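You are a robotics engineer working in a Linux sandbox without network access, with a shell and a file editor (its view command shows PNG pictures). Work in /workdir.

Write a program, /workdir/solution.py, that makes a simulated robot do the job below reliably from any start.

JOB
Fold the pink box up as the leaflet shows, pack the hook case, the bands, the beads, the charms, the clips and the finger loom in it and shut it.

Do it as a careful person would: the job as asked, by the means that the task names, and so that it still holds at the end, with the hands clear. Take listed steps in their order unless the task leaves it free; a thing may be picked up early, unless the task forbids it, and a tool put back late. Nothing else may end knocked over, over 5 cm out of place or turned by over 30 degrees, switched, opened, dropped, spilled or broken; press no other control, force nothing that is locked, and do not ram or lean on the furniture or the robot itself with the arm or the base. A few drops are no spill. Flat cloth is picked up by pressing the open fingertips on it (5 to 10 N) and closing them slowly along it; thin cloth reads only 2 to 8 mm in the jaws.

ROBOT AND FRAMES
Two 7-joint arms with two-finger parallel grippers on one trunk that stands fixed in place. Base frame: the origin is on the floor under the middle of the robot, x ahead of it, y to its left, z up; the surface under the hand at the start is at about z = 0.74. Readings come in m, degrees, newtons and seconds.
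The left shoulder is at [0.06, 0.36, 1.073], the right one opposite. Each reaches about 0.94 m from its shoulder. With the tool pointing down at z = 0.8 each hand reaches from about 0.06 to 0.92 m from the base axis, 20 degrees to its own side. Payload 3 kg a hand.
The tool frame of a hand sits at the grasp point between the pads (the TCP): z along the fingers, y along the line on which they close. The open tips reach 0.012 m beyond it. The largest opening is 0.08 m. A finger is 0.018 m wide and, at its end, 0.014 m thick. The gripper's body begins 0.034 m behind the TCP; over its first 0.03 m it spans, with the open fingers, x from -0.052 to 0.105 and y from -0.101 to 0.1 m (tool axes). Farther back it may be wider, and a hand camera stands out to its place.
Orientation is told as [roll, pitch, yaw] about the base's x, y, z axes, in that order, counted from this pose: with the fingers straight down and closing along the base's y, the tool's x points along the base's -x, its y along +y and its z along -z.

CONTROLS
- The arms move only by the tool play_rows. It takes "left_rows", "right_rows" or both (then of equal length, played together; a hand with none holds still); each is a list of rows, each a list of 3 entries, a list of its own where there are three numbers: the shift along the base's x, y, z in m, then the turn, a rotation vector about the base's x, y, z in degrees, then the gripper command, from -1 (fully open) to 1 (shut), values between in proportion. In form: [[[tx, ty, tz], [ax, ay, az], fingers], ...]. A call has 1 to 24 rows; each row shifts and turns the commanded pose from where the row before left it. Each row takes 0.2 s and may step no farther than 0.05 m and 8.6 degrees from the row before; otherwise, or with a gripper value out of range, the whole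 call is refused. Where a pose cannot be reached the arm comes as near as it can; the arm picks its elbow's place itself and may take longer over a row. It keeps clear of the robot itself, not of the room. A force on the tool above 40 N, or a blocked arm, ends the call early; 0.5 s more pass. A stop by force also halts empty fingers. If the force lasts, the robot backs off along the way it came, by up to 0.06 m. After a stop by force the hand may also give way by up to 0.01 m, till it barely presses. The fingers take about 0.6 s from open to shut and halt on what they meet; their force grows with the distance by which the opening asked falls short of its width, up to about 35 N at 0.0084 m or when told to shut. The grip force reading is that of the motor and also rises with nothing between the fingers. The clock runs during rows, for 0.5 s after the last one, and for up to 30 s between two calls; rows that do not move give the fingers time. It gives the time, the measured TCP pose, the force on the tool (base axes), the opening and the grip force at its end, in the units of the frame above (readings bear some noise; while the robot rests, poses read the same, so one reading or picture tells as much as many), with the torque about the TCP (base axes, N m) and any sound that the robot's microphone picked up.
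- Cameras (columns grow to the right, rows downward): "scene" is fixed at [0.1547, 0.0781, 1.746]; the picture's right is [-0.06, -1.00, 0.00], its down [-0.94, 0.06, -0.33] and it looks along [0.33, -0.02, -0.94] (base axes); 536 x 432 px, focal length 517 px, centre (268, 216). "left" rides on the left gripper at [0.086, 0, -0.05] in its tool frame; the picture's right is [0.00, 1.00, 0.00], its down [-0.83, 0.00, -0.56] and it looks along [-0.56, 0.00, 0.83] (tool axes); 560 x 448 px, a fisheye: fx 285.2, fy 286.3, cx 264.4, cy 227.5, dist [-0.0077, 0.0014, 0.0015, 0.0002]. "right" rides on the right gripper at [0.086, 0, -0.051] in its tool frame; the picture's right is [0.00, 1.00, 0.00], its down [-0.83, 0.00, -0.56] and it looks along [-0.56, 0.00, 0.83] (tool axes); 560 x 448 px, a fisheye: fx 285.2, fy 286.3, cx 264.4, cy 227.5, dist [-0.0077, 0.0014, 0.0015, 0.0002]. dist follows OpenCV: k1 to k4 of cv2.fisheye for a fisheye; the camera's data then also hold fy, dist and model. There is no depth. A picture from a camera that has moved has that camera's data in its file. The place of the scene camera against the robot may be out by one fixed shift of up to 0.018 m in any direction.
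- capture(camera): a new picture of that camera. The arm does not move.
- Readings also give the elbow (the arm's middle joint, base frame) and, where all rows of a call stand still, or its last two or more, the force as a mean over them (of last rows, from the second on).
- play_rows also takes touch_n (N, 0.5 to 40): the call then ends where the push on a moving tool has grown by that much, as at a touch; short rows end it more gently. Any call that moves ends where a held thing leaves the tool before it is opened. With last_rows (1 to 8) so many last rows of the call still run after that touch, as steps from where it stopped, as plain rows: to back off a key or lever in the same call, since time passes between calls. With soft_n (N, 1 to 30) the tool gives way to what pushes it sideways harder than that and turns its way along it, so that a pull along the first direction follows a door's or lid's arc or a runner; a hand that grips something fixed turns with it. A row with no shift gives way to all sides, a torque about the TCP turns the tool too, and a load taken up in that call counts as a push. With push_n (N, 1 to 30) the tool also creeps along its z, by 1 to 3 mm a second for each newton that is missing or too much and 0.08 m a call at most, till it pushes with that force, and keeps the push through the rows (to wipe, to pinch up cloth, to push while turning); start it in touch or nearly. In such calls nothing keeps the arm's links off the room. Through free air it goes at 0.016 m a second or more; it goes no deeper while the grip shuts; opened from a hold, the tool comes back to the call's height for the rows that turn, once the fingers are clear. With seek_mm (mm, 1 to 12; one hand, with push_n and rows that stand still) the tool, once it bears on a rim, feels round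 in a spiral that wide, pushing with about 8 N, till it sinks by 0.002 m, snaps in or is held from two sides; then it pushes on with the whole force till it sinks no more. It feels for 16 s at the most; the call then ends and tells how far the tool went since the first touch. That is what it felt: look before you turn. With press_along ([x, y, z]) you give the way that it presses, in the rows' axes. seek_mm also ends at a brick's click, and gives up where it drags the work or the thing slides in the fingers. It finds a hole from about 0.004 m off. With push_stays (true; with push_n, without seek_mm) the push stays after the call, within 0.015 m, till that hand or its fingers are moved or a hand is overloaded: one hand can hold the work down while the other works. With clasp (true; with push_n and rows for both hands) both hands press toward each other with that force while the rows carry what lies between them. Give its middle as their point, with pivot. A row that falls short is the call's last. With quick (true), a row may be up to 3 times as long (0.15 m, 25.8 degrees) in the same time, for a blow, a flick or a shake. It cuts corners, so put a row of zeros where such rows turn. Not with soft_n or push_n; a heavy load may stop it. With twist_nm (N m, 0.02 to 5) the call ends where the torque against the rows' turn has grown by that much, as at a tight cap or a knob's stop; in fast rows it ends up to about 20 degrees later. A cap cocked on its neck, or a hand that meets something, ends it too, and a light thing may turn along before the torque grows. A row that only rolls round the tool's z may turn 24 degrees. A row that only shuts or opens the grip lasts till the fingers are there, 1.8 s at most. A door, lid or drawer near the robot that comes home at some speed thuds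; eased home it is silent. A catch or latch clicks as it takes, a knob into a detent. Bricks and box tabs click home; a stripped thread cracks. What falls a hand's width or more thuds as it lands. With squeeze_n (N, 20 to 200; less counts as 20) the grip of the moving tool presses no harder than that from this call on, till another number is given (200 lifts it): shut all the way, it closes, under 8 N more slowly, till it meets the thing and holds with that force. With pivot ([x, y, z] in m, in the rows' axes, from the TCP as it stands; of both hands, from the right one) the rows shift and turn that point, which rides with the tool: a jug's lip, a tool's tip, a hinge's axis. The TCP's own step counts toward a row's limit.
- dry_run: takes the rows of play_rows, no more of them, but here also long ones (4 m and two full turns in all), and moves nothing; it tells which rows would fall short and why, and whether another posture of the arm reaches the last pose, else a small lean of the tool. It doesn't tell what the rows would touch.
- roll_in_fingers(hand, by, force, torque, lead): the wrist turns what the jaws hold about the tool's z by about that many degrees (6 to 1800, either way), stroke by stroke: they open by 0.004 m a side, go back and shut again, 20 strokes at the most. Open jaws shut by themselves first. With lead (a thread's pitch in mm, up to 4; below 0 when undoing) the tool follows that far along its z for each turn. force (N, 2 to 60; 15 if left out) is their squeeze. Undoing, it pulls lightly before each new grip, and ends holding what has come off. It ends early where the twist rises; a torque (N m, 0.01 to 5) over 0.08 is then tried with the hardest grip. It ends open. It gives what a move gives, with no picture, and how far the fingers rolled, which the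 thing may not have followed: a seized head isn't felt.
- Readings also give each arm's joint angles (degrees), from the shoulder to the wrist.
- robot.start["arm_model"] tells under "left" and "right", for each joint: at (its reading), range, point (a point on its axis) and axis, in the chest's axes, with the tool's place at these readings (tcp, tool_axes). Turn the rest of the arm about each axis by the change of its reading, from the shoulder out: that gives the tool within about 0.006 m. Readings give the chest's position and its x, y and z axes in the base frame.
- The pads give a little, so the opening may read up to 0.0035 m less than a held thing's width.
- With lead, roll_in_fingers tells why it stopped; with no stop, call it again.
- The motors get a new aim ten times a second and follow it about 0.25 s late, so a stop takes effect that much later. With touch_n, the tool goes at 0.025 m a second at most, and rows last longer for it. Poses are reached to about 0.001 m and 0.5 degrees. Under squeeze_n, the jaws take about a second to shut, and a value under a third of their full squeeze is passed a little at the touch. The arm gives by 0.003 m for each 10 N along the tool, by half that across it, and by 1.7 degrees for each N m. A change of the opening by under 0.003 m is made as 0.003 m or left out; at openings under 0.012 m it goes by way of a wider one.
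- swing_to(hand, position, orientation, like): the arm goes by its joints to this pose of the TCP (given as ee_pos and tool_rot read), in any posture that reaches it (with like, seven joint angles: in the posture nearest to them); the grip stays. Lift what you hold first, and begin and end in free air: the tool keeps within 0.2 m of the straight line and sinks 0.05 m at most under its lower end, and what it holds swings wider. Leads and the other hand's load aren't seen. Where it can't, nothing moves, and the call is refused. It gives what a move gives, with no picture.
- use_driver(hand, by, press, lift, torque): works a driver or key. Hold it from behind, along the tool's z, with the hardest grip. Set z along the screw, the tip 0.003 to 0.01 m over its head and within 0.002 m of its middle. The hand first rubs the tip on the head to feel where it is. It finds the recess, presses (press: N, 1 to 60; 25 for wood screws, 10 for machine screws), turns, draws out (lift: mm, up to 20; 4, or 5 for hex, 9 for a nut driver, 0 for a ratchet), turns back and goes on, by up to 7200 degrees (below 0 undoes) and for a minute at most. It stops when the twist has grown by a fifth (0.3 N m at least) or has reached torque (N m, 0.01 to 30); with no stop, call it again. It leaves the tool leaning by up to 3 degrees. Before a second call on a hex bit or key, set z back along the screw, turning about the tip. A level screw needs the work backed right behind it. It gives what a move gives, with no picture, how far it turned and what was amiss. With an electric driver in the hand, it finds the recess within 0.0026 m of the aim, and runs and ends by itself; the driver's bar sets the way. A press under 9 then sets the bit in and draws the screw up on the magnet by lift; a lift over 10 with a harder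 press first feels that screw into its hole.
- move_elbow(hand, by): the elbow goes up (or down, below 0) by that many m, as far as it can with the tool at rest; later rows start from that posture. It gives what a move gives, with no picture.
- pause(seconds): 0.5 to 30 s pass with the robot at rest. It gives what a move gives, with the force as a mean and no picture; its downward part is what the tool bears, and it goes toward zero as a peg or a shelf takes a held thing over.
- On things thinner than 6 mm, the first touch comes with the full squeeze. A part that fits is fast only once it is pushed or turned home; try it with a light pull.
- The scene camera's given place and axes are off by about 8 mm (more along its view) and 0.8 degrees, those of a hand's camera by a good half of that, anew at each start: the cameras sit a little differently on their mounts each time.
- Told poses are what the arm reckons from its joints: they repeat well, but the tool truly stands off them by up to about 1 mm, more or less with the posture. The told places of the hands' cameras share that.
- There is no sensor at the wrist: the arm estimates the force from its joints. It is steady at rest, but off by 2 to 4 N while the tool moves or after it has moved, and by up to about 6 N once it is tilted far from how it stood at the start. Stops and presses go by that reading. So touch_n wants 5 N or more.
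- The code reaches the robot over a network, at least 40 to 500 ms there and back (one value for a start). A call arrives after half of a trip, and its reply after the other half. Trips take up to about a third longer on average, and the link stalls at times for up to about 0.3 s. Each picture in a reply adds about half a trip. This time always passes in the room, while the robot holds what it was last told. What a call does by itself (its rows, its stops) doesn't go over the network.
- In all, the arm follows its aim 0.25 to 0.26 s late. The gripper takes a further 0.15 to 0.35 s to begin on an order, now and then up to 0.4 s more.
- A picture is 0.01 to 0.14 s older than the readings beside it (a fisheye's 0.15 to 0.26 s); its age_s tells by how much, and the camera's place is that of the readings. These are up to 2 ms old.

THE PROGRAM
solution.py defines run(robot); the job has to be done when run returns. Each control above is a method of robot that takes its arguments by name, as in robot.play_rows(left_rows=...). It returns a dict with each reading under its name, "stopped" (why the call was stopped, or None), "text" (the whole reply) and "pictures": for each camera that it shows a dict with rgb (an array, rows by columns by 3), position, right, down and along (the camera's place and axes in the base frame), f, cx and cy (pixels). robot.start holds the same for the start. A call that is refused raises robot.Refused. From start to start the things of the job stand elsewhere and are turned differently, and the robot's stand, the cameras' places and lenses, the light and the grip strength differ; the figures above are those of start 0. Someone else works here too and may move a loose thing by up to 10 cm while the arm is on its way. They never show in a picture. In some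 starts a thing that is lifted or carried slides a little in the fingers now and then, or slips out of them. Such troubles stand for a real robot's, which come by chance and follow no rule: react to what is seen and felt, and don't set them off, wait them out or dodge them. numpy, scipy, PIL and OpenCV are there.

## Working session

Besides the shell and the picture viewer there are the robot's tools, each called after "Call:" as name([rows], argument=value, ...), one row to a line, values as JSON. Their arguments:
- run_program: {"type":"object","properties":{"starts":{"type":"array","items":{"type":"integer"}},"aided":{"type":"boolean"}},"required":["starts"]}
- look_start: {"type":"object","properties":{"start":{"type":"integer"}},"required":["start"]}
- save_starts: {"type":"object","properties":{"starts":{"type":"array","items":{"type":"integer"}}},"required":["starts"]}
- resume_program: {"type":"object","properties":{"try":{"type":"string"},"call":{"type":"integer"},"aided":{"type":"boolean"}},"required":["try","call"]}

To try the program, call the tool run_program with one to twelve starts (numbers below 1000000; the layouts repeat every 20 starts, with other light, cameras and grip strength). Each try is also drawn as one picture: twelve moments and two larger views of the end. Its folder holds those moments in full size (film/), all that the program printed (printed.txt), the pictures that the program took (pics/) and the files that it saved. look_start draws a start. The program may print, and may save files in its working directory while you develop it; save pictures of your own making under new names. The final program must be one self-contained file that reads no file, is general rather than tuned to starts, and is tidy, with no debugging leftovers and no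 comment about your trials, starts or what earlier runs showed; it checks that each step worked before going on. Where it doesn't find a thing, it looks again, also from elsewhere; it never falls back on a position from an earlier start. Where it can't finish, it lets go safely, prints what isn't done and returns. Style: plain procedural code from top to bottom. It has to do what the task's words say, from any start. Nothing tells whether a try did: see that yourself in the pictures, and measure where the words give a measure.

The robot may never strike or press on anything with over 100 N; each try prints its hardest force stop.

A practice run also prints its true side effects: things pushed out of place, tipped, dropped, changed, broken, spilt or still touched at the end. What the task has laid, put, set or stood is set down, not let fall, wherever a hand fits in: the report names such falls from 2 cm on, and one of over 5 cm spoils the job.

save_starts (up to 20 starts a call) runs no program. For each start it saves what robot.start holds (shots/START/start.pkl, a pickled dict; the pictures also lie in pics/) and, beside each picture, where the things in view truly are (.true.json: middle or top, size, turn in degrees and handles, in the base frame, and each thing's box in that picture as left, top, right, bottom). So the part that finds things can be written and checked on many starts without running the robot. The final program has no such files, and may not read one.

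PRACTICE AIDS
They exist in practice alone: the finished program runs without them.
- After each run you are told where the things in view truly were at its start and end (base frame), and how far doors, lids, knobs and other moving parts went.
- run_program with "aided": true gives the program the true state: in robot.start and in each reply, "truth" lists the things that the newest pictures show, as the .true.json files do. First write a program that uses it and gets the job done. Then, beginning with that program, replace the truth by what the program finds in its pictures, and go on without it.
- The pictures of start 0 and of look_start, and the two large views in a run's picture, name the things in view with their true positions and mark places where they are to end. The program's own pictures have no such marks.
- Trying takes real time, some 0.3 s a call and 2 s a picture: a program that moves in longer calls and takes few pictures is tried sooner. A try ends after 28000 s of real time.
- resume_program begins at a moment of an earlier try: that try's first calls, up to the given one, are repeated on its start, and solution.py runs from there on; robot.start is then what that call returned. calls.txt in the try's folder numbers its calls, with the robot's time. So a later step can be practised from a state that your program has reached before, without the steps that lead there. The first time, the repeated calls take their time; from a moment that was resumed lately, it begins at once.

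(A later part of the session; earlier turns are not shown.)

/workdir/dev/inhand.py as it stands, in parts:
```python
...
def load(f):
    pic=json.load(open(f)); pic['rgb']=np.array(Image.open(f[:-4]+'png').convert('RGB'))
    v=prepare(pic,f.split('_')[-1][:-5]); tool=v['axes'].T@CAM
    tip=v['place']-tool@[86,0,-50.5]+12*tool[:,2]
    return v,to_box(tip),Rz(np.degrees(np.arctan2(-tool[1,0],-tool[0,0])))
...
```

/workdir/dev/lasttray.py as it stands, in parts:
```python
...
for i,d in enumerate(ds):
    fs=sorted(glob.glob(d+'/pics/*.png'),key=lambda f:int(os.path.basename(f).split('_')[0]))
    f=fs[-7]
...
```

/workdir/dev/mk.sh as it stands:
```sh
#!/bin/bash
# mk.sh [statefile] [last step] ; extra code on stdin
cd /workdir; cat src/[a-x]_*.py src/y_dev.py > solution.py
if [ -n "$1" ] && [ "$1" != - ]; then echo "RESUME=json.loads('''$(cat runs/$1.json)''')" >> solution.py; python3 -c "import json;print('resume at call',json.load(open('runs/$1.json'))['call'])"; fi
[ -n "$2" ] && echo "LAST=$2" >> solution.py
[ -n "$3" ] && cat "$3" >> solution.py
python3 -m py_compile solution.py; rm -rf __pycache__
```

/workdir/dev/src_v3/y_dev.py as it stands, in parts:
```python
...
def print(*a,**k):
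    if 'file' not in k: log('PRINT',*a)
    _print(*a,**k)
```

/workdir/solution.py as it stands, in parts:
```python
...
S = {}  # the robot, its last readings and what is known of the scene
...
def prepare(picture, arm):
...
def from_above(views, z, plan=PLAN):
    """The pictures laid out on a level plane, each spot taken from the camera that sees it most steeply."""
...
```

View /workdir/view/m.png

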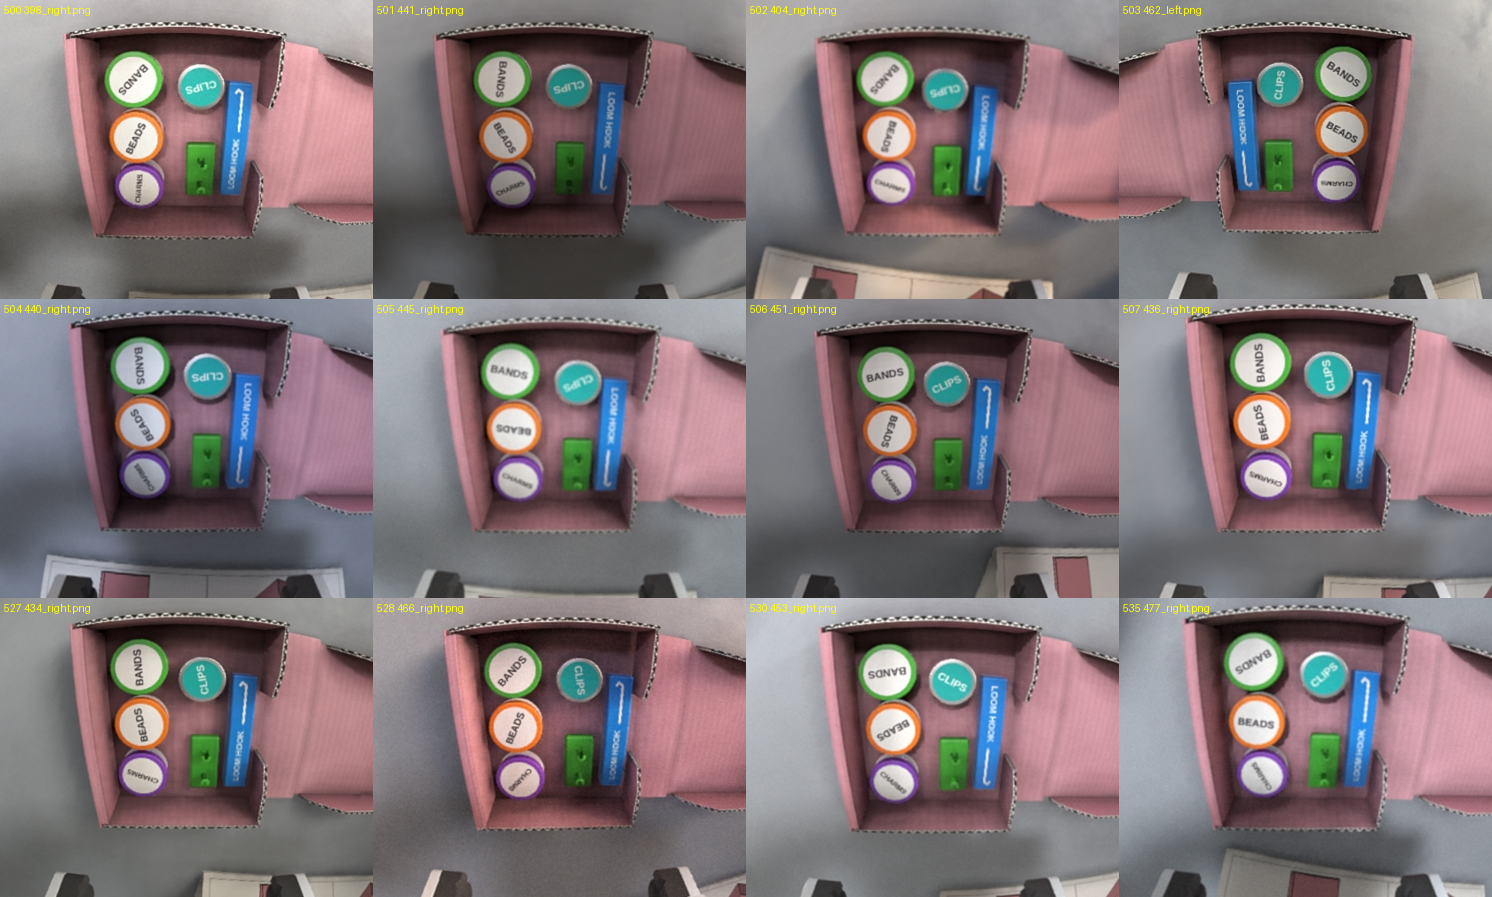

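View /workdir/runs/102_start505/film.png

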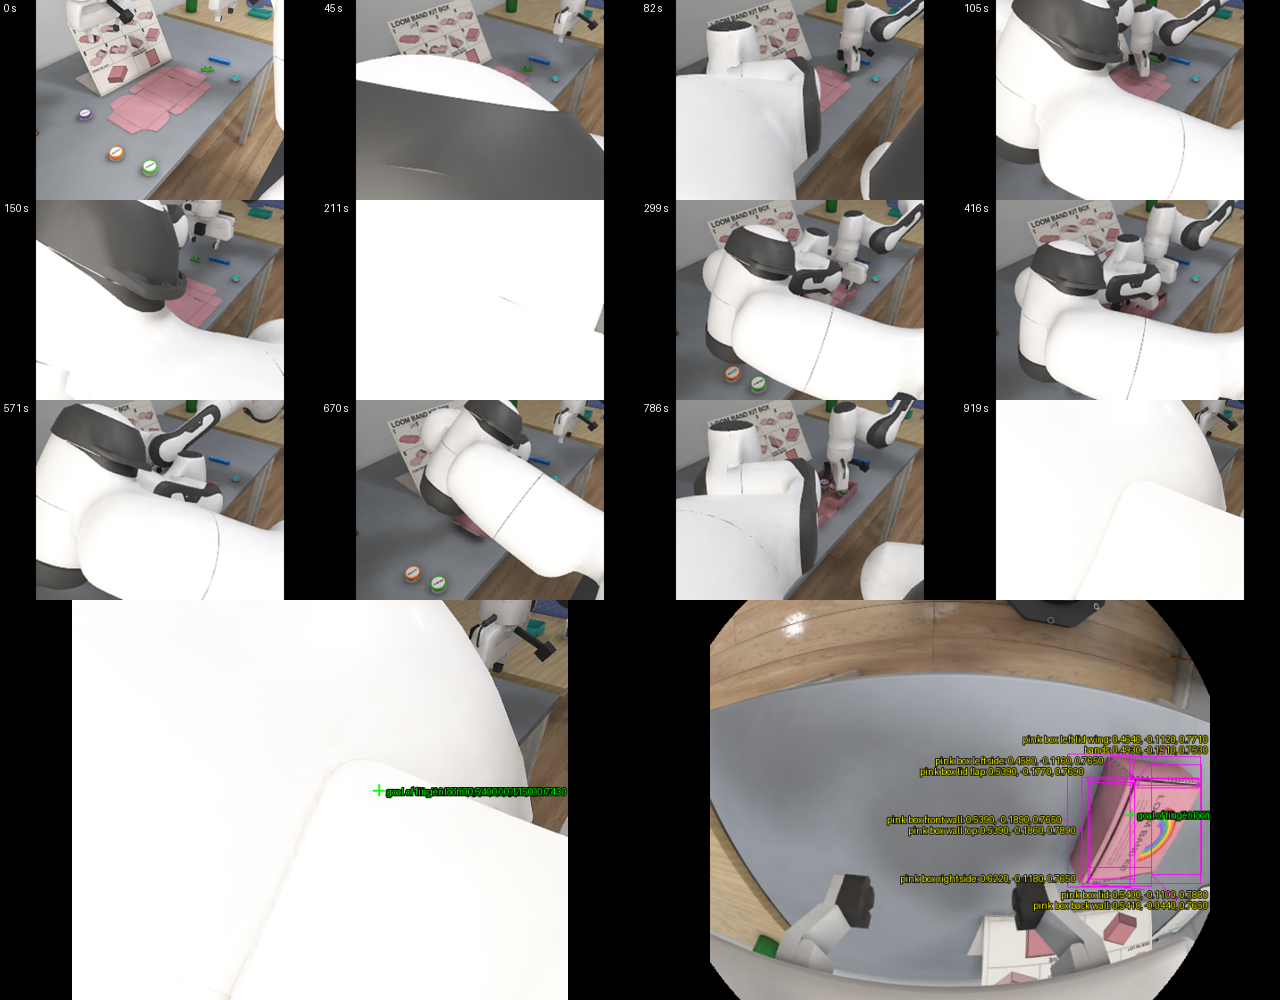

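```bash
cd /workdir; dev/mk.sh; cat src/y_dev.py | head -70
```

```text
np.set_printoptions(precision=1,suppress=True,linewidth=200,legacy='1.25')
import json,sys,pickle
_f=open('log.txt','w'); T={}; _g=open('joints.txt','w')
RESUME=None; LAST=99; OFF=0
def log(*a): print(*a,file=_f,flush=True)
def short(n): return ''.join(w[:2] for w in n.split())
def tname(n):
    m=S['mirror']>0
    return 'pink box '+n.replace('far ','right ' if m else 'left ').replace('near ','left ' if m else 'right ').replace('wing','lid wing').replace('flap','lid flap')
def note(r):
    new=[t['name'] for t in r.get('truth',[])]; s=''
    for t in r.get('truth',[]):
        o=T.get(t['name'])
        if o and 'centre' in t and 'carry' not in S.get('fn','') and 'slide' not in S.get('fn','') and 'nudge' not in S.get('fn','') and not t['name'].startswith('pink box ') and np.linalg.norm(np.subtract(o['centre'],t['centre']))>.012 and S['last'].get('left_finger_gap') and t['name']!=S.get('inhand'): s+=f" MOVED {t['name']} {np.round(np.subtract(t['centre'],o['centre'])*1000)}"
        if o and t['name']=='leaflet' and np.linalg.norm(np.subtract(o['centre'],t['centre']))>.0015: s+=f" MOVED leaflet {np.round(np.subtract(t['centre'],o['centre'])*1000)}"
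        if t.get('tilt',0)>12: s+=f" TILT {t['name']} {t['tilt']}"
        T[t['name']]=t
    if not new or 'origin' not in S: return ''
    s+=' '+' '.join(f"{short(n)}={T[tname(n)]['now']:.0f}" for n in PANELS if tname(n) in new and abs(T[tname(n)].get('now',0)-S['angles'].get(n,0))>4)
    if 'pink box' in new: b=T['pink box']; s+=f" |{np.round(to_box(np.array(b['centre'])*1000)).astype(int)} {(b['yaw']-S['yaw']+90)%180-90:.0f} {b['tilt']}"
    return s
def num(): return S['robot']._n-1+OFF
def trace(hs):
    r=S['last']; s=''
    print(json.dumps({k:v for k,v in r.items() if k.startswith(('left','right','time'))}|{'n':num()},default=lambda a:a.tolist()),file=_g,flush=True)
    for h in hs: s+=f" {h[0]}{where(h)[0]} F{np.round(force(h)).astype(int)} g{opening(h):.0f}"
    extra=[l[:160] for l in r['text'].split('\n') if not l.startswith(('left_','right_','chest','time','left joints','right joints','stops so far'))]
    fr=sys._getframe(1); names=[]
    while fr and fr.f_code.co_name!='run':
        if fr.f_code.co_name not in ('move','<dictcomp>','<listcomp>'): names.append(fr.f_code.co_name)
        fr=fr.f_back
    S['fn']=' '.join(names)
    log(f"[{num()}] {'<'.join(names[:2])}{s}",extra or '',note(r))
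def photograph(arm):
    r=S['robot'].capture(camera=arm); log(f"[{num()}] cap",arm,note(r)); return prepare(r['pictures'][arm],arm)
def seen(pose,angles,share,moved):
    b=T.get('pink box'); e=''
    if b: e=f"err {(pose[:2]-np.array(b['centre'][:2])*1000)} {(pose[2]-b['yaw']+90)%180-90:.1f}"
    log(f"[{num()}] SEEN {pose} {share:.2f} {e}",' '.join(f"{short(n)}={angles[n]:.0f}"+(f"/{T[tname(n)]['now']:.0f}" if tname(n) in T else '') for n in moved))
def seen_thing(n,e):
    t=T.get(n)
    if t: log(f"[{num()}] THING {n} err {S['things'][n][:2]-np.array(t['centre'][:2])*1000} {(S['things'][n][2]-t['yaw']+90)%180-90 if n[0] in 'hf' else 0:.0f} floor {S['things'][n][3]:.0f}"+(f' SHIFTED {S["things"][n][:2]-e[:2]}' if np.linalg.norm(S['things'][n][:2]-e[:2])>8 else ''))
def skip(number):
    global OFF
    if RESUME:
        if number==0:
            st=RESUME['S']; OFF=RESUME['call']
            S.update(mount={k:np.array(v) for k,v in st['mount'].items()},things={k:np.array((v+[0])[:4]) for k,v in st['things'].items()},angles=st['angles'],packed=st['packed'],edge=st['edge'],clutter=np.zeros(PLAN.shape[:2]),**{k:np.array(st[k]) for k in ('pose','place','leaflet')})
            set_frame(*S['pose'],st['mirror']); note(S['last'])
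        if number<RESUME['step']: return True
    if number:
        json.dump(dict(step=number,call=num(),S={k:S[k] for k in ('mount','things','angles','packed','edge','pose','place','leaflet','mirror')}),open(f'state{number}.json','w'),default=lambda a:a.tolist())
    if number==1: log('PLACE',S['place'],'edge',S['edge'][0],'leaflet',S['leaflet'].ravel(),'mirror',S['mirror'])
    log(f"[{num()}] STEP {number} t={S['last']['time']:.0f}")
    return number>LAST
def finish():
    r=S['robot'].capture(camera='scene'); note(r); log('END',f"t={S['last']['time']:.0f}",' '.join(f"{short(n)}={T[tname(n)]['now']:.0f}" for n in PANELS if tname(n) in T and 'now' in T[tname(n)]))
_print=print
def print(*a,**k):
    if 'file' not in k: log('PRINT',*a)
    _print(*a,**k)
```

Call:
run_program(starts=[506,509,510,527,535], aided=true)

```text
start 506: the program ran to its end; ended at 826 s after 425 calls; force stops 0; side effects: none; picture: runs/103_start506/film.png
truly, at the start (base frame, m): pink box middle [0.369, 0.067, 0.741], turned -16.0 degrees; hook case middle [0.54, -0.113, 0.748], turned -123.0 degrees; pink box inside top [0.369, 0.069, 0.743], turned -16.0 degrees; bands middle [0.581, 0.491, 0.75], turned 32.0 degrees; beads middle [0.382, 0.446, 0.75], turned -19.0 degrees; charms middle [0.458, 0.495, 0.75], turned 23.0 degrees; clips middle [0.434, -0.182, 0.748], turned 75.0 degrees; finger loom middle [0.352, -0.252, 0.751], turned -109.0 degrees; leaflet middle [0.706, 0.177, 0.873], turned -96.0 degrees; pink box lid flap middle [0.443, 0.328, 0.741], turned to 0.0 degrees (shut 90.0, open 0.0); pink box right side middle [0.47, 0.039, 0.741], turned to -0.0 degrees (shut 90.0, open 0.0); pink box lid middle [0.419, 0.246, 0.741], turned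 to 0.0 degrees (shut 90.0, open 0.0); pink box right lid wing middle [0.511, 0.223, 0.741], turned to 0.0 degrees (shut 90.0, open 0.0); pink box right front ear middle [0.443, -0.055, 0.741], turned to -0.0 degrees (shut 90.0, open 0.0); pink box right back ear middle [0.496, 0.13, 0.741], turned to 0.0 degrees (shut 90.0, open 0.0); pink box left lid wing middle [0.329, 0.274, 0.741], turned to 0.0 degrees (shut 90.0, open 0.0)
truly, at the end (base frame, m): pink box middle [0.439, -0.117, 0.741], turned 0.0 degrees; pink box inside top [0.439, -0.115, 0.743], turned 0.0 degrees; pink box wall top middle [0.438, -0.185, 0.789], turned to 89.1 degrees (shut 90.0, open 0.0); pink box front wall middle [0.438, -0.188, 0.765], turned to 89.4 degrees (shut 90.0, open 0.0); pink box inner wall middle [0.438, -0.181, 0.765], turned to 90.1 degrees (shut 90.0, open 0.0); pink box lid flap middle [0.438, -0.177, 0.768], turned to 86.3 degrees (shut 90.0, open 0.0); pink box lid middle [0.439, -0.11, 0.788], turned to 93.3 degrees (shut 90.0, open 0.0); pink box right lid wing middle [0.515, -0.113, 0.77], turned to 92.9 degrees (shut 90.0, open 0.0); pink box right side middle [0.52, -0.117, 0.765], turned to 89.3 degrees (shut 90.0, open 0.0); pink box left lid wing middle [0.363, -0.112, 0.77], turned to 93.3 degrees (shut 90.0, open 0.0); pink box left side middle [0.357, -0.116, 0.765], turned to 89.4 degrees (shut 90.0, open 0.0); leaflet middle [0.706, 0.177, 0.873], turned -96.0 degrees; pink box back wall middle [0.439, -0.044, 0.765], turned to 87.4 degrees (shut 90.0, open 0.0); pink box left back ear middle [0.384, -0.048, 0.765], turned to 89.4 degrees (shut 90.0, open 0.0)
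truly, parts that move: pink box lid flap turns from 90 (shut) to 0 (open) degrees: 0 at the start, 0 to 101.7 on the way, 86.3 at the end; pink box right side turns from 90 (shut) to 0 (open) degrees: -0 at the start, -0 to 146.7 on the way, 89.3 at the end; pink box lid turns from 90 (shut) to 0 (open) degrees: 0 at the start, 0 to 93.3 on the way, 93.3 at the end; pink box right lid wing turns from 90 (shut) to 0 (open) degrees: 0 at the start, 0 to 164.5 on the way, 92.9 at the end; pink box right front ear turns from 90 (shut) to 0 (open) degrees: -0 at the start, -23.7 to 146.8 on the way, 89.6 at the end; pink box right back ear turns from 90 (shut) to 0 (open) degrees: 0 at the start, -24.1 to 163 on the way, 89.4 at the end; pink box left lid wing turns from 90 (shut) to 0 (open) degrees: 0 at the start, 0 to 164.4 on the way, 93.3 at the end; pink box back wall turns from 90 (shut) to 0 (open) degrees: -0 at the start, -0.2 to 90.6 on the way, 87.4 at the end
The box is folded, packed and shut.

start 509: the program ran to its end; ended at 850 s after 431 calls; force stops 0; side effects: none; picture: runs/103_start509/film.png
truly, at the start (base frame, m): pink box middle [0.469, 0.052, 0.741], turned 2.0 degrees; hook case middle [0.499, -0.255, 0.748], turned -94.0 degrees; pink box inside top [0.469, 0.053, 0.743], turned 2.0 degrees; bands middle [0.357, 0.462, 0.75], turned 56.0 degrees; beads middle [0.456, 0.556, 0.75], turned 76.0 degrees; charms middle [0.465, 0.417, 0.75], turned -15.0 degrees; clips middle [0.311, -0.136, 0.748], turned -26.0 degrees; finger loom middle [0.425, -0.198, 0.751], turned -59.0 degrees; pink box lid flap middle [0.459, 0.322, 0.741], turned to 0.0 degrees (shut 90.0, open 0.0); pink box lid middle [0.462, 0.237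, 0.741], turned to -0.0 degrees (shut 90.0, open 0.0); pink box right lid wing middle [0.557, 0.243, 0.741], turned to 0.0 degrees (shut 90.0, open 0.0); pink box left lid wing middle [0.367, 0.236, 0.741], turned to 0.0 degrees (shut 90.0, open 0.0); pink box left front ear middle [0.367, -0.049, 0.741], turned to -0.0 degrees (shut 90.0, open 0.0); pink box back wall middle [0.465, 0.147, 0.741], turned to -0.0 degrees (shut 90.0, open 0.0); pink box wall top middle [0.473, -0.07, 0.741], turned to -0.0 degrees (shut 90.0, open 0.0); pink box front wall middle [0.472, -0.044, 0.741], turned to -0.0 degrees (shut 90.0, open 0.0)
truly, at the end (base frame, m): pink box middle [0.44, -0.115, 0.741], turned 0.0 degrees; pink box inside top [0.44, -0.113, 0.743], turned 0.0 degrees; pink box wall top middle [0.439, -0.183, 0.789], turned to 88.9 degrees (shut 90.0, open 0.0); pink box front wall middle [0.439, -0.187, 0.765], turned to 89.4 degrees (shut 90.0, open 0.0); pink box inner wall middle [0.439, -0.18, 0.765], turned to 90.2 degrees (shut 90.0, open 0.0); pink box lid flap middle [0.439, -0.175, 0.77], turned to 87.2 degrees (shut 90.0, open 0.0); pink box lid middle [0.44, -0.108, 0.789], turned to 92.3 degrees (shut 90.0, open 0.0); pink box right lid wing middle [0.516, -0.111, 0.771], turned to 91.5 degrees (shut 90.0, open 0.0); pink box right side middle [0.521, -0.115, 0.765], turned to 89.1 degrees (shut 90.0, open 0.0); pink box left lid wing middle [0.364, -0.111, 0.771], turned to 93.5 degrees (shut 90.0, open 0.0); pink box left side middle [0.358, -0.115, 0.765], turned to 89.1 degrees (shut 90.0, open 0.0); pink box back wall middle [0.44, -0.042, 0.765], turned to 87.3 degrees (shut 90.0, open 0.0); pink box left back ear middle [0.384, -0.046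, 0.765], turned to 89.4 degrees (shut 90.0, open 0.0); leaflet middle [0.823, 0.163, 0.873], turned -106.0 degrees
truly, parts that move: pink box lid flap turns from 90 (shut) to 0 (open) degrees: 0 at the start, 0 to 100.6 on the way, 87.2 at the end; pink box lid turns from 90 (shut) to 0 (open) degrees: -0 at the start, -0 to 92.3 on the way, 92.3 at the end; pink box right lid wing turns from 90 (shut) to 0 (open) degrees: 0 at the start, 0 to 161.9 on the way, 91.5 at the end; pink box left lid wing turns from 90 (shut) to 0 (open) degrees: 0 at the start, 0 to 164.7 on the way, 93.5 at the end; pink box left front ear turns from 90 (shut) to 0 (open) degrees: -0 at the start, -25.6 to 144.9 on the way, 89.6 at the end; pink box back wall turns from 90 (shut) to 0 (open) degrees: -0 at the start, -0.2 to 90.6 on the way, 87.3 at the end; pink box wall top turns from 90 (shut) to 0 (open) degrees: -0 at the start, -0.3 to 98.3 on the way, 88.9 at the end; pink box front wall turns from 90 (shut) to 0 (open) degrees: -0 at the start, -0.1 to 90.9 on the way, 89.4 at the end
The box is folded, packed and shut.

start 510: the program ran to its end; ended at 888 s after 452 calls; force stops 0; side effects: none; picture: runs/103_start510/film.png
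truly, at the start (base frame, m): pink box middle [0.379, 0.131, 0.741], turned -22.0 degrees; hook case middle [0.408, -0.239, 0.748], turned 3.0 degrees; pink box inside top [0.38, 0.133, 0.743], turned -22.0 degrees; bands middle [0.507, 0.479, 0.75], turned -88.0 degrees; beads middle [0.299, 0.435, 0.75], turned -51.0 degrees; charms middle [0.383, 0.415, 0.75], turned 42.0 degrees; clips middle [0.629, -0.169, 0.748], turned 21.0 degrees; finger loom middle [0.57, -0.072, 0.751], turned 67.0 degrees; leaflet middle [0.768, 0.105, 0.873], turned -90.0 degrees; pink box lid flap middle [0.482, 0.382, 0.741], turned to 0.0 degrees (shut 90.0, open 0.0); pink box right side middle [0.477, 0.091, 0.741], turned to -0.0 degrees (shut 90.0, open 0.0); pink box right front ear middle [0.439, 0.001, 0.741], turned to -0.0 degrees (shut 90.0, open 0.0); pink box lid middle [0.45, 0.303, 0.741], turned to -0.0 degrees (shut 90.0, open 0.0); pink box right back ear middle [0.512, 0.179, 0.741], turned to 0.0 degrees (shut 90.0, open 0.0); pink box left lid wing middle [0.363, 0.341, 0.741], turned to 0.0 degrees (shut 90.0, open 0.0); pink box right lid wing middle [0.538, 0.269, 0.741], turned to 0.0 degrees (shut 90.0, open 0.0)
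truly, at the end (base frame, m): pink box middle [0.443, -0.117, 0.741], turned -1.0 degrees; pink box inside top [0.443, -0.115, 0.743], turned -1.0 degrees; pink box wall top middle [0.442, -0.186, 0.789], turned to 88.1 degrees (shut 90.0, open 0.0); pink box front wall middle [0.442, -0.189, 0.765], turned to 89.4 degrees (shut 90.0, open 0.0); pink box lid flap middle [0.442, -0.177, 0.769], turned to 86.9 degrees (shut 90.0, open 0.0); pink box lid middle [0.443, -0.11, 0.788], turned to 92.7 degrees (shut 90.0, open 0.0); pink box right side middle [0.525, -0.118, 0.765], turned to 89.2 degrees (shut 90.0, open 0.0); pink box left lid wing middle [0.367, -0.112, 0.771], turned to 93.7 degrees (shut 90.0, open 0.0); pink box left side middle [0.361, -0.116, 0.765], turned to 89.2 degrees (shut 90.0, open 0.0); pink box back wall middle [0.444, -0.044, 0.765], turned to 87.3 degrees (shut 90.0, open 0.0); pink box left back ear middle [0.388, -0.048, 0.765], turned to 89.4 degrees (shut 90.0, open 0.0); leaflet middle [0.768, 0.105, 0.873], turned -90.0 degrees
truly, parts that move: pink box lid flap turns from 90 (shut) to 0 (open) degrees: 0 at the start, 0 to 101.5 on the way, 86.9 at the end; pink box right side turns from 90 (shut) to 0 (open) degrees: -0 at the start, -0 to 147 on the way, 89.2 at the end; pink box right front ear turns from 90 (shut) to 0 (open) degrees: -0 at the start, -24.8 to 145.2 on the way, 89.6 at the end; pink box lid turns from 90 (shut) to 0 (open) degrees: -0 at the start, -0.1 to 92.7 on the way, 92.7 at the end; pink box right back ear turns from 90 (shut) to 0 (open) degrees: 0 at the start, -25.2 to 163 on the way, 89.4 at the end; pink box left lid wing turns from 90 (shut) to 0 (open) degrees: 0 at the start, 0 to 165.2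 on the way, 93.7 at the end; pink box right lid wing turns from 90 (shut) to 0 (open) degrees: 0 at the start, 0 to 164.2 on the way, 93 at the end; pink box back wall turns from 90 (shut) to 0 (open) degrees: -0 at the start, -0.2 to 90.6 on the way, 87.3 at the end
The box is folded, packed and shut.

start 527: the program ran to its end; ended at 728 s after 443 calls; force stops 0; side effects: none; picture: runs/103_start527/film.png
truly, at the start (base frame, m): pink box middle [0.417, -0.03, 0.741], turned -7.0 degrees; hook case middle [0.51, -0.269, 0.748], turned 162.0 degrees; pink box inside top [0.418, -0.028, 0.743], turned -7.0 degrees; bands middle [0.278, 0.28, 0.75], turned 161.0 degrees; beads middle [0.457, 0.384, 0.75], turned -170.0 degrees; charms middle [0.366, 0.335, 0.75], turned -110.0 degrees; clips middle [0.28, -0.238, 0.748], turned 170.0 degrees; finger loom middle [0.356, -0.253, 0.751], turned 25.0 degrees; pink box right lid wing middle [0.533, 0.146, 0.741], turned to 0.0 degrees (shut 90.0, open 0.0); pink box lid flap middle [0.448, 0.239, 0.741], turned to 0.0 degrees (shut 90.0, open 0.0); pink box right front ear middle [0.511, -0.139, 0.741], turned to -0.0 degrees (shut 90.0, open 0.0); pink box lid middle [0.439, 0.154, 0.741], turned to -0.0 degrees (shut 90.0, open 0.0); pink box inner wall middle [0.4, -0.177, 0.741], turned to 0.0 degrees (shut 90.0, open 0.0); pink box wall top middle [0.403, -0.151, 0.741], turned to -0.0 degrees (shut 90.0, open 0.0); leaflet middle [0.765, 0.106, 0.873], turned -99.0 degrees; pink box front wall middle [0.407, -0.124, 0.741], turned to -0.0 degrees (shut 90.0, open 0.0)
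truly, at the end (base frame, m): pink box middle [0.442, -0.118, 0.741], turned 0.0 degrees; pink box inside top [0.442, -0.116, 0.743], turned 0.0 degrees; pink box wall top middle [0.441, -0.186, 0.789], turned to 88.6 degrees (shut 90.0, open 0.0); pink box front wall middle [0.441, -0.189, 0.765], turned to 89.4 degrees (shut 90.0, open 0.0); pink box lid flap middle [0.441, -0.178, 0.769], turned to 86.6 degrees (shut 90.0, open 0.0); pink box lid middle [0.442, -0.11, 0.788], turned to 93.0 degrees (shut 90.0, open 0.0); pink box right side middle [0.524, -0.118, 0.765], turned to 89.2 degrees (shut 90.0, open 0.0); pink box left lid wing middle [0.366, -0.113, 0.77], turned to 93.4 degrees (shut 90.0, open 0.0); pink box left side middle [0.36, -0.117, 0.765], turned to 89.2 degrees (shut 90.0, open 0.0); pink box back wall middle [0.442, -0.045, 0.765], turned to 87.3 degrees (shut 90.0, open 0.0); pink box left back ear middle [0.387, -0.049, 0.765], turned to 89.4 degrees (shut 90.0, open 0.0); leaflet middle [0.765, 0.106, 0.873], turned -99.0 degrees
truly, parts that move: pink box right lid wing turns from 90 (shut) to 0 (open) degrees: 0 at the start, 0 to 165.9 on the way, 92.6 at the end; pink box lid flap turns from 90 (shut) to 0 (open) degrees: 0 at the start, 0 to 102.6 on the way, 86.6 at the end; pink box right front ear turns from 90 (shut) to 0 (open) degrees: -0 at the start, -21.7 to 145.7 on the way, 89.6 at the end; pink box lid turns from 90 (shut) to 0 (open) degrees: -0 at the start, -0.1 to 93 on the way, 93 at the end; pink box inner wall turns from 90 (shut) to 0 (open) degrees: 0 at the start, 0 to 109 on the way, 90.5 at the end; pink box wall top turns from 90 (shut) to 0 (open) degrees: -0 at the start, -0.2 to 98.3 on the way, 88.6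 at the end; pink box front wall turns from 90 (shut) to 0 (open) degrees: -0 at the start, -0.1 to 91 on the way, 89.4 at the end; pink box right back ear turns from 90 (shut) to 0 (open) degrees: 0 at the start, -22.1 to 163 on the way, 89.4 at the end
The box is folded, packed and shut.

start 535: the program ran to its end; ended at 867 s after 458 calls; force stops 0; side effects: none; picture: runs/103_start535/film.png
truly, at the start (base frame, m): pink box middle [0.394, 0.063, 0.741], turned -6.0 degrees; hook case middle [0.468, -0.212, 0.748], turned -88.0 degrees; pink box inside top [0.394, 0.065, 0.743], turned -6.0 degrees; bands middle [0.603, 0.307, 0.75], turned -42.0 degrees; beads middle [0.294, 0.354, 0.75], turned 80.0 degrees; charms middle [0.26, 0.234, 0.75], turned 177.0 degrees; clips middle [0.291, -0.231, 0.748], turned 111.0 degrees; finger loom middle [0.401, -0.372, 0.751], turned 142.0 degrees; pink box right front ear middle [0.488, -0.045, 0.741], turned to -0.0 degrees (shut 90.0, open 0.0); leaflet middle [0.679, -0.021, 0.873], turned -106.0 degrees; pink box right lid wing middle [0.508, 0.24, 0.741], turned to 0.0 degrees (shut 90.0, open 0.0); pink box inner wall middle [0.379, -0.085, 0.741], turned to 0.0 degrees (shut 90.0, open 0.0); pink box wall top middle [0.381, -0.059, 0.741], turned to -0.0 degrees (shut 90.0, open 0.0); pink box lid middle [0.413, 0.247, 0.741], turned to -0.0 degrees (shut 90.0, open 0.0); pink box right back ear middle [0.508, 0.146, 0.741], turned to 0.0 degrees (shut 90.0, open 0.0); pink box front wall middle [0.384, -0.032, 0.741], turned to -0.0 degrees (shut 90.0, open 0.0)
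truly, at the end (base frame, m): pink box middle [0.387, -0.118, 0.741], turned 0.0 degrees; pink box inside top [0.387, -0.116, 0.743], turned 0.0 degrees; pink box wall top middle [0.387, -0.186, 0.789], turned to 84.8 degrees (shut 90.0, open 0.0); pink box front wall middle [0.387, -0.19, 0.765], turned to 89.4 degrees (shut 90.0, open 0.0); pink box inner wall middle [0.387, -0.183, 0.766], turned to 94.3 degrees (shut 90.0, open 0.0); pink box lid flap middle [0.387, -0.178, 0.769], turned to 86.7 degrees (shut 90.0, open 0.0); pink box right side middle [0.469, -0.119, 0.765], turned to 89.2 degrees (shut 90.0, open 0.0); pink box right lid wing middle [0.464, -0.114, 0.77], turned to 92.1 degrees (shut 90.0, open 0.0); pink box lid middle [0.387, -0.111, 0.788], turned to 92.9 degrees (shut 90.0, open 0.0); pink box left lid wing middle [0.311, -0.113, 0.77], turned to 93.2 degrees (shut 90.0, open 0.0); pink box left side middle [0.306, -0.117, 0.765], turned to 89.2 degrees (shut 90.0, open 0.0); pink box back wall middle [0.388, -0.045, 0.765], turned to 87.3 degrees (shut 90.0, open 0.0); leaflet middle [0.683, -0.019, 0.873], turned -105.0 degrees
truly, parts that move: pink box right front ear turns from 90 (shut) to 0 (open) degrees: -0 at the start, -24.1 to 146.8 on the way, 89.6 at the end; pink box right lid wing turns from 90 (shut) to 0 (open) degrees: 0 at the start, 0 to 163 on the way, 92.1 at the end; pink box inner wall turns from 90 (shut) to 0 (open) degrees: 0 at the start, 0 to 109.1 on the way, 94.3 at the end; pink box wall top turns from 90 (shut) to 0 (open) degrees: -0 at the start, -0.3 to 86.4 on the way, 84.8 at the end; pink box lid turns from 90 (shut) to 0 (open) degrees: -0 at the start, -0.1 to 92.9 on the way, 92.9 at the end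; pink box right back ear turns from 90 (shut) to 0 (open) degrees: 0 at the start, -24.5 to 161.1 on the way, 89.5 at the end; pink box front wall turns from 90 (shut) to 0 (open) degrees: -0 at the start, -0.1 to 91.4 on the way, 89.4 at the end; pink box back wall turns from 90 (shut) to 0 (open) degrees: -0 at the start, -0.3 to 90.6 on the way, 87.3 at the end
The box is folded, packed and shut.
```

```bash
cd /workdir; cat > dev/seq.py <<'P'
import sys,re
for d in sys.argv[1:]:
    L=[l.split() for l in open(d+'/calls.txt')]
    s='';run=0;t0=0
    out=[]
    for n,t,_,name,*r in L:
        c={'play_rows':'.','capture':'C','pause':'w','swing_to':'S'}.get(name,'?')
        if c=='C' and (not out or out[-1][-1]!='C'): out.append(f'[{n}]C')
        else: out.append(c)
    print(d);print(''.join(out))
P
python3 dev/seq.py runs/102_start506 runs/103_start506 runs/101_start510 runs/103_start510 runs/101_start509 runs/102_start527 runs/102_start535; grep STEP runs/103_start506/log.txt
```

```text
runs/102_start506
SS.[4]CC.[7]CC.[10]CC.[13]CC..[17]C...[21]C.[23]C.....[29]C...[33]C.[35]C.....[41]C...[45]C.[47]C.....[53]CC............[67]CC.[70]CC.[73]CC................[91]CC..................[111]CC...w..[119]CC.......w....w...[137]CC.......w....w...[155]CC....[161]CC...............w...[182]CC........w......[199]CC........w............[222]CC......[230]CC...............w...[251]CC................w...[273]CC.................[292]CC..[296]C...[300]C.[302]C..........[313]C.....[319]C.[321]C...[325]C.[327]C..........[338]C...[342]C.[344]C..........[355]CC.[358]CC.[361]C...[365]C.[367]C.....[373]C...[377]C.[379]C.....[385]C...[389]C.[391]C.....[397]CC.[400]CC........w..[413]C..................w..[435]CC.[438]CC.
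runs/103_start506
SS.[4]CC.[7]CC.[10]CC.[13]CC..[17]C...[21]C.[23]C.....[29]C...[33]C.[35]C.....[41]C...[45]C.[47]C.....[53]CC............[67]CC.[70]CC.[73]CC................[91]CC..................[111]CC...w..[119]CC.......w....w...[137]CC.......w....w...[155]CC....[161]CC...............w...[182]CC........w............[205]CC......[213]CC...............w...[234]CC.................w...[257]CC.................[276]CC..[280]C...[284]C.[286]C..........[297]C...[301]C.[303]C..........[314]C.....[320]C.[322]C...[326]C.[328]C..........[339]CC.[342]CC.[345]C...[349]C.[351]C.....[357]C...[361]C.[363]C.....[369]C...[373]C.[375]C.....[381]CC.[384]CC........w..[397]C..................w..[419]CC.[422]CC.[425]C
runs/101_start510
SS.[4]CC.[7]CC.[10]CC.[13]CC..[17]C...[21]C.[23]C.....[29]C.....[35]C.[37]C....[42]C...[46]C.[48]C......[55]C...[59]C.[61]C.....[67]CC............S.[83]CC...........[96]CC.[99]CC.[102]CC.................[121]CC.................[140]CC...w..[148]CC.......w....w...[166]CC.......w....w...[184]CC....[190]CC...............w...[211]CC.............[226]CC........w.............[250]CC......S.[260]CC...............w...[281]CC...............w...[302]CC.................[321]CC..[325]C...[329]C.[331]C..........[342]C...[346]C.[348]C..........[359]C...[363]C.[365]C.....[371]C...[375]C.[377]C...........[389]CC.[392]CC.[395]C...[399]C.[401]C.....[407]C...[411]C.[413]C.....[419]C...[423]C.[425]C.....[431]CC.[434]CC........w..[447]C..................w..[469]CC.[472]CC.
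runs/103_start510
SS.[4]CC.[7]CC.[10]CC.[13]CC..[17]C...[21]C.[23]C.....[29]C...[33]C.[35]C......[42]C...[46]C.[48]C.....[54]CC............S.[70]CC...........[83]CC.[86]CC.[89]CC.................[108]CC...................[129]CC...w..[137]CC.......w....w...[155]CC.......w....w...[173]CC....[179]CC...............w...[200]CC........w.................[228]CC......[236]CC..............w...[256]CC.................w...[279]CC.................[298]CC..[302]C...[306]C.[308]C..........[319]C...[323]C.[325]C..........[336]C...[340]C.[342]C.....[348]C...[352]C.[354]C..........[365]CC.[368]CC.[371]C...[375]C.[377]C.....[383]C...[387]C.[389]C.....[395]C...[399]C.[401]C.....[407]CC.[410]CC........w..[423]C..................w...[446]CC.[449]CC.[452]C
runs/101_start509
SS.[4]CC.[7]CC.[10]CC.[13]CC..[17]C...[21]C.[23]C.....[29]C...[33]C.[35]C.....[41]C...[45]C.[47]C.....S.[55]CC...........[68]CC.[71]CC.[74]CC.................[93]CC.............................[124]CC...w..[132]CC.......w....w...[150]CC.......[159]CC.......w....w...[177]CC....[183]CC...............w...[204]CC........w...........[226]CC......[234]CC...............w...[255]CC.................w...[278]CC.................[297]CC..[301]C...[305]C.[307]C..........[318]C...[322]C.[324]C..........[335]C...[339]C.[341]C...........[353]CC.[356]CC.[359]C...[363]C.[365]C.....[371]C...[375]C.[377]C.....[383]C...[387]C.[389]C.....[395]CC.[398]CC........w..[411]C..................w...[434]CC.[437]CC.
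runs/102_start527
SS.[4]CC.[7]CC.[10]CC.[13]CC..[17]C...[21]C.[23]C.....[29]C...[33]C.[35]C.....[41]CC...........[54]CC.[57]CC.[60]CC................[78]CC...................[99]CC...w..[107]CC.......w....w...[125]CC.......w....w...[143]CC....[149]CC...............w...[170]CC........w...........[192]CC......[200]CC................w...[222]CC...............w...[243]CC.................[262]CC..[266]C...[270]C.[272]C..........[283]C...[287]C.[289]C.....[295]C...[299]C.[301]C..........[312]C...[316]C.[318]C..........[329]CC.[332]CC.[335]C...[339]C.[341]C.....[347]C...[351]C.[353]C.....[359]C...[363]C.[365]C.....[371]C...[375]C.[377]C.....[383]CC.[386]CC........w..[399]C..................w..[421]CC.[424]CC.
runs/102_start535
SS.[4]CC.[7]CC.[10]CC.[13]CC..[17]C...[21]C.[23]C......[30]C...[34]C.[36]C......[43]C...[47]C.[49]C.....[55]CC............[69]CC.[72]CC.[75]CC.................S.[96]CC..................S.S.[120]CC...w..[128]CC.......w....w...[146]CC.......w....w...[164]CC....S.[172]CC...............w...[193]CC........w......[210]CC........w...................[240]CC......S.[250]CC...............w...[271]CC.................w...[294]CC.................[313]CC..[317]C...[321]C.[323]C..........[334]C...[338]C.[340]C..........[351]C...[355]C.[357]C.....[363]C...[367]C.[369]C..........[380]CC.[383]CC.[386]C...[390]C.[392]C.....[398]C...[402]C.[404]C.....[410]C...[414]C.[416]C.....[422]CC.[425]CC........w..[438]C..................w..[460]CC.[463]CC.
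[0] STEP 0 t=0
[14] STEP 1 t=22
[74] STEP 2 t=124
[120] STEP 3 t=225
[162] STEP 4 t=316
[206] STEP 5 t=409
[277] STEP 6 t=556
[385] STEP 7 t=737
```

```bash
cd /workdir; cp dev/sol_v3.py solution.py; cat > dev/leaf.py <<'P'
import sys,json,glob,os,numpy as np
from PIL import Image
exec(open('dev/sol_v3.py').read())
np.set_printoptions(precision=0,suppress=True)
S.update(mount={'left':np.zeros(6),'right':np.zeros(6)},packed=[],edge=(200,0),things={})
d=sys.argv[1]; x0,x1,y0,y1=map(int,sys.argv[2:6])
fs=sorted(glob.glob(d+'/pics/*.png'),key=lambda f:int(os.path.basename(f).split('_')[0]))
plan=np.stack(np.meshgrid(np.arange(x1,x0,-1.),np.arange(y1,y0,-1.),indexing='ij'),-1)
ims=[]
for f in fs:
    if 'scene' in f: continue
    pic=json.load(open(f[:-4]+'.json')); pic['rgb']=np.array(Image.open(f).convert('RGB'))
    v=prepare(pic,os.path.basename(f)[:-4].split('_')[1])
    a=np.uint8(from_above([v],0,plan))
    if (a.sum(2)>0).mean()>.9 and v['place'][2]>930:
        a=a.copy(); a[a.shape[0]//2,::4]=(255,0,0); a[::4,a.shape[1]//2]=(255,0,0); cv2.putText(a,os.path.basename(f)[:5],(2,12),0,.45,(255,255,0)); ims.append(a)
c=8
while len(ims)%c: ims.append(ims[0]*0)
Image.fromarray(np.vstack([np.hstack(ims[i:i+c]) for i in range(0,len(ims),c)])).save(sys.argv[6])
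P
grep PLACE runs/103_start506/log.txt runs/103_start510/log.txt; python3 dev/leaf.py runs/101_start510 640 760 -185 -25 view/m.png;  python3 dev/leaf.py runs/102_start506 560 680 -105 55 view/m2.png
```

```text
runs/103_start506/log.txt:PLACE [402. -35.   0.] edge 236.0 leaflet [592.  -18.8 635.9 398.8] mirror 1
runs/103_start510/log.txt:PLACE [430 -35   0] edge 236.0 leaflet [ 674. -104.  674.  316.] mirror 1
```

View /workdir/view/m.png

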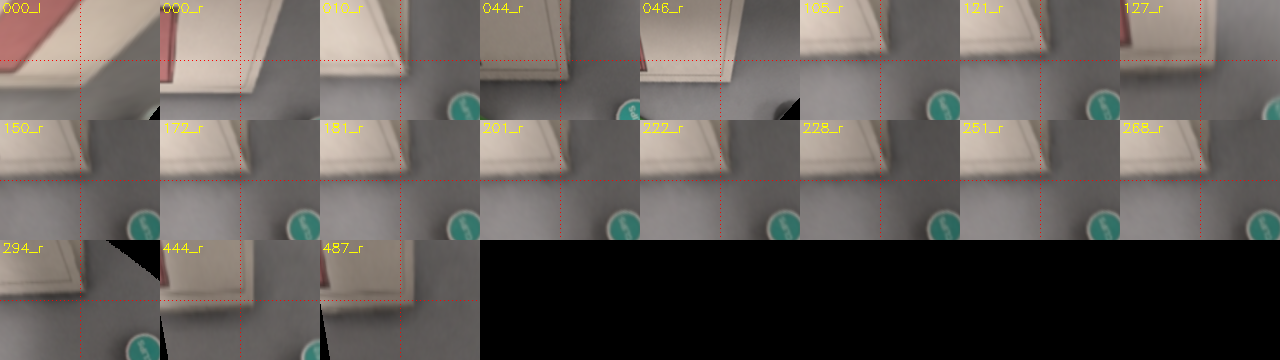

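View /workdir/view/m2.png

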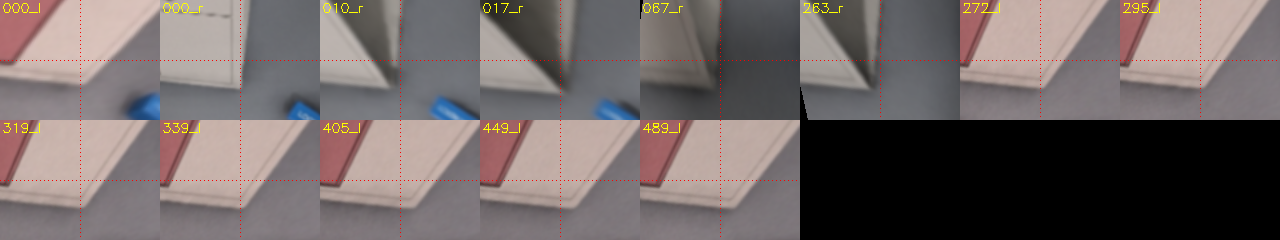

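```bash
cd /workdir; python3 - <<'P'
import glob,os,json,numpy as np
from PIL import Image,ImageDraw
def sel(d,lo,hi):
    fs=sorted(glob.glob(d+'/pics/*.png'),key=lambda f:int(os.path.basename(f).split('_')[0]))
    return [f for f in fs if lo<=int(os.path.basename(f).split('_')[0])<=hi]
fs=sel('runs/101_start510',17,80)+sel('runs/102_start506',408,447)
W,H=280,224;c=5
im=Image.new('RGB',(W*c,H*((len(fs)+c-1)//c)))
for i,f in enumerate(fs):
    p=Image.open(f).convert('RGB').resize((W,H)); j=json.load(open(f[:-4]+'.json'))
    ImageDraw.Draw(p).text((4,4),f[14:17]+' '+os.path.basename(f)[:5]+' '+str(np.int32(np.array(j['position'])*1000)),fill='yellow'); im.paste(p,(i%c*W,i//c*H))
im.save('view/m.png')
P
```

```text
(no output)
```

View /workdir/view/m.png

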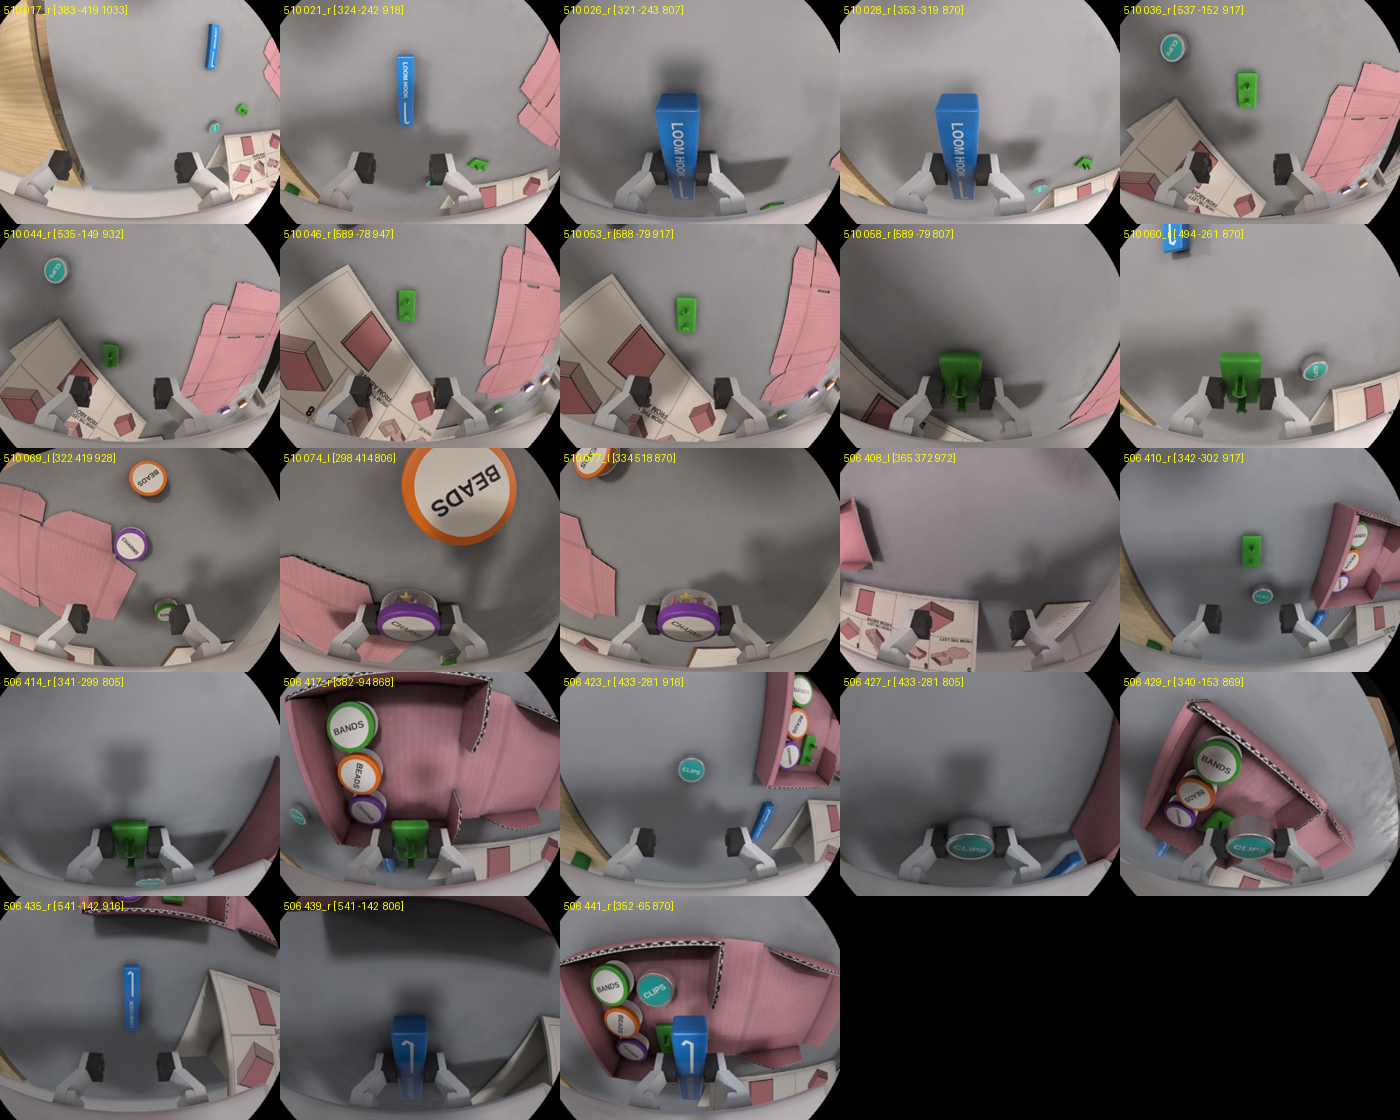

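```bash
cd /workdir; dev/mk.sh
```

```text
(no output)
```

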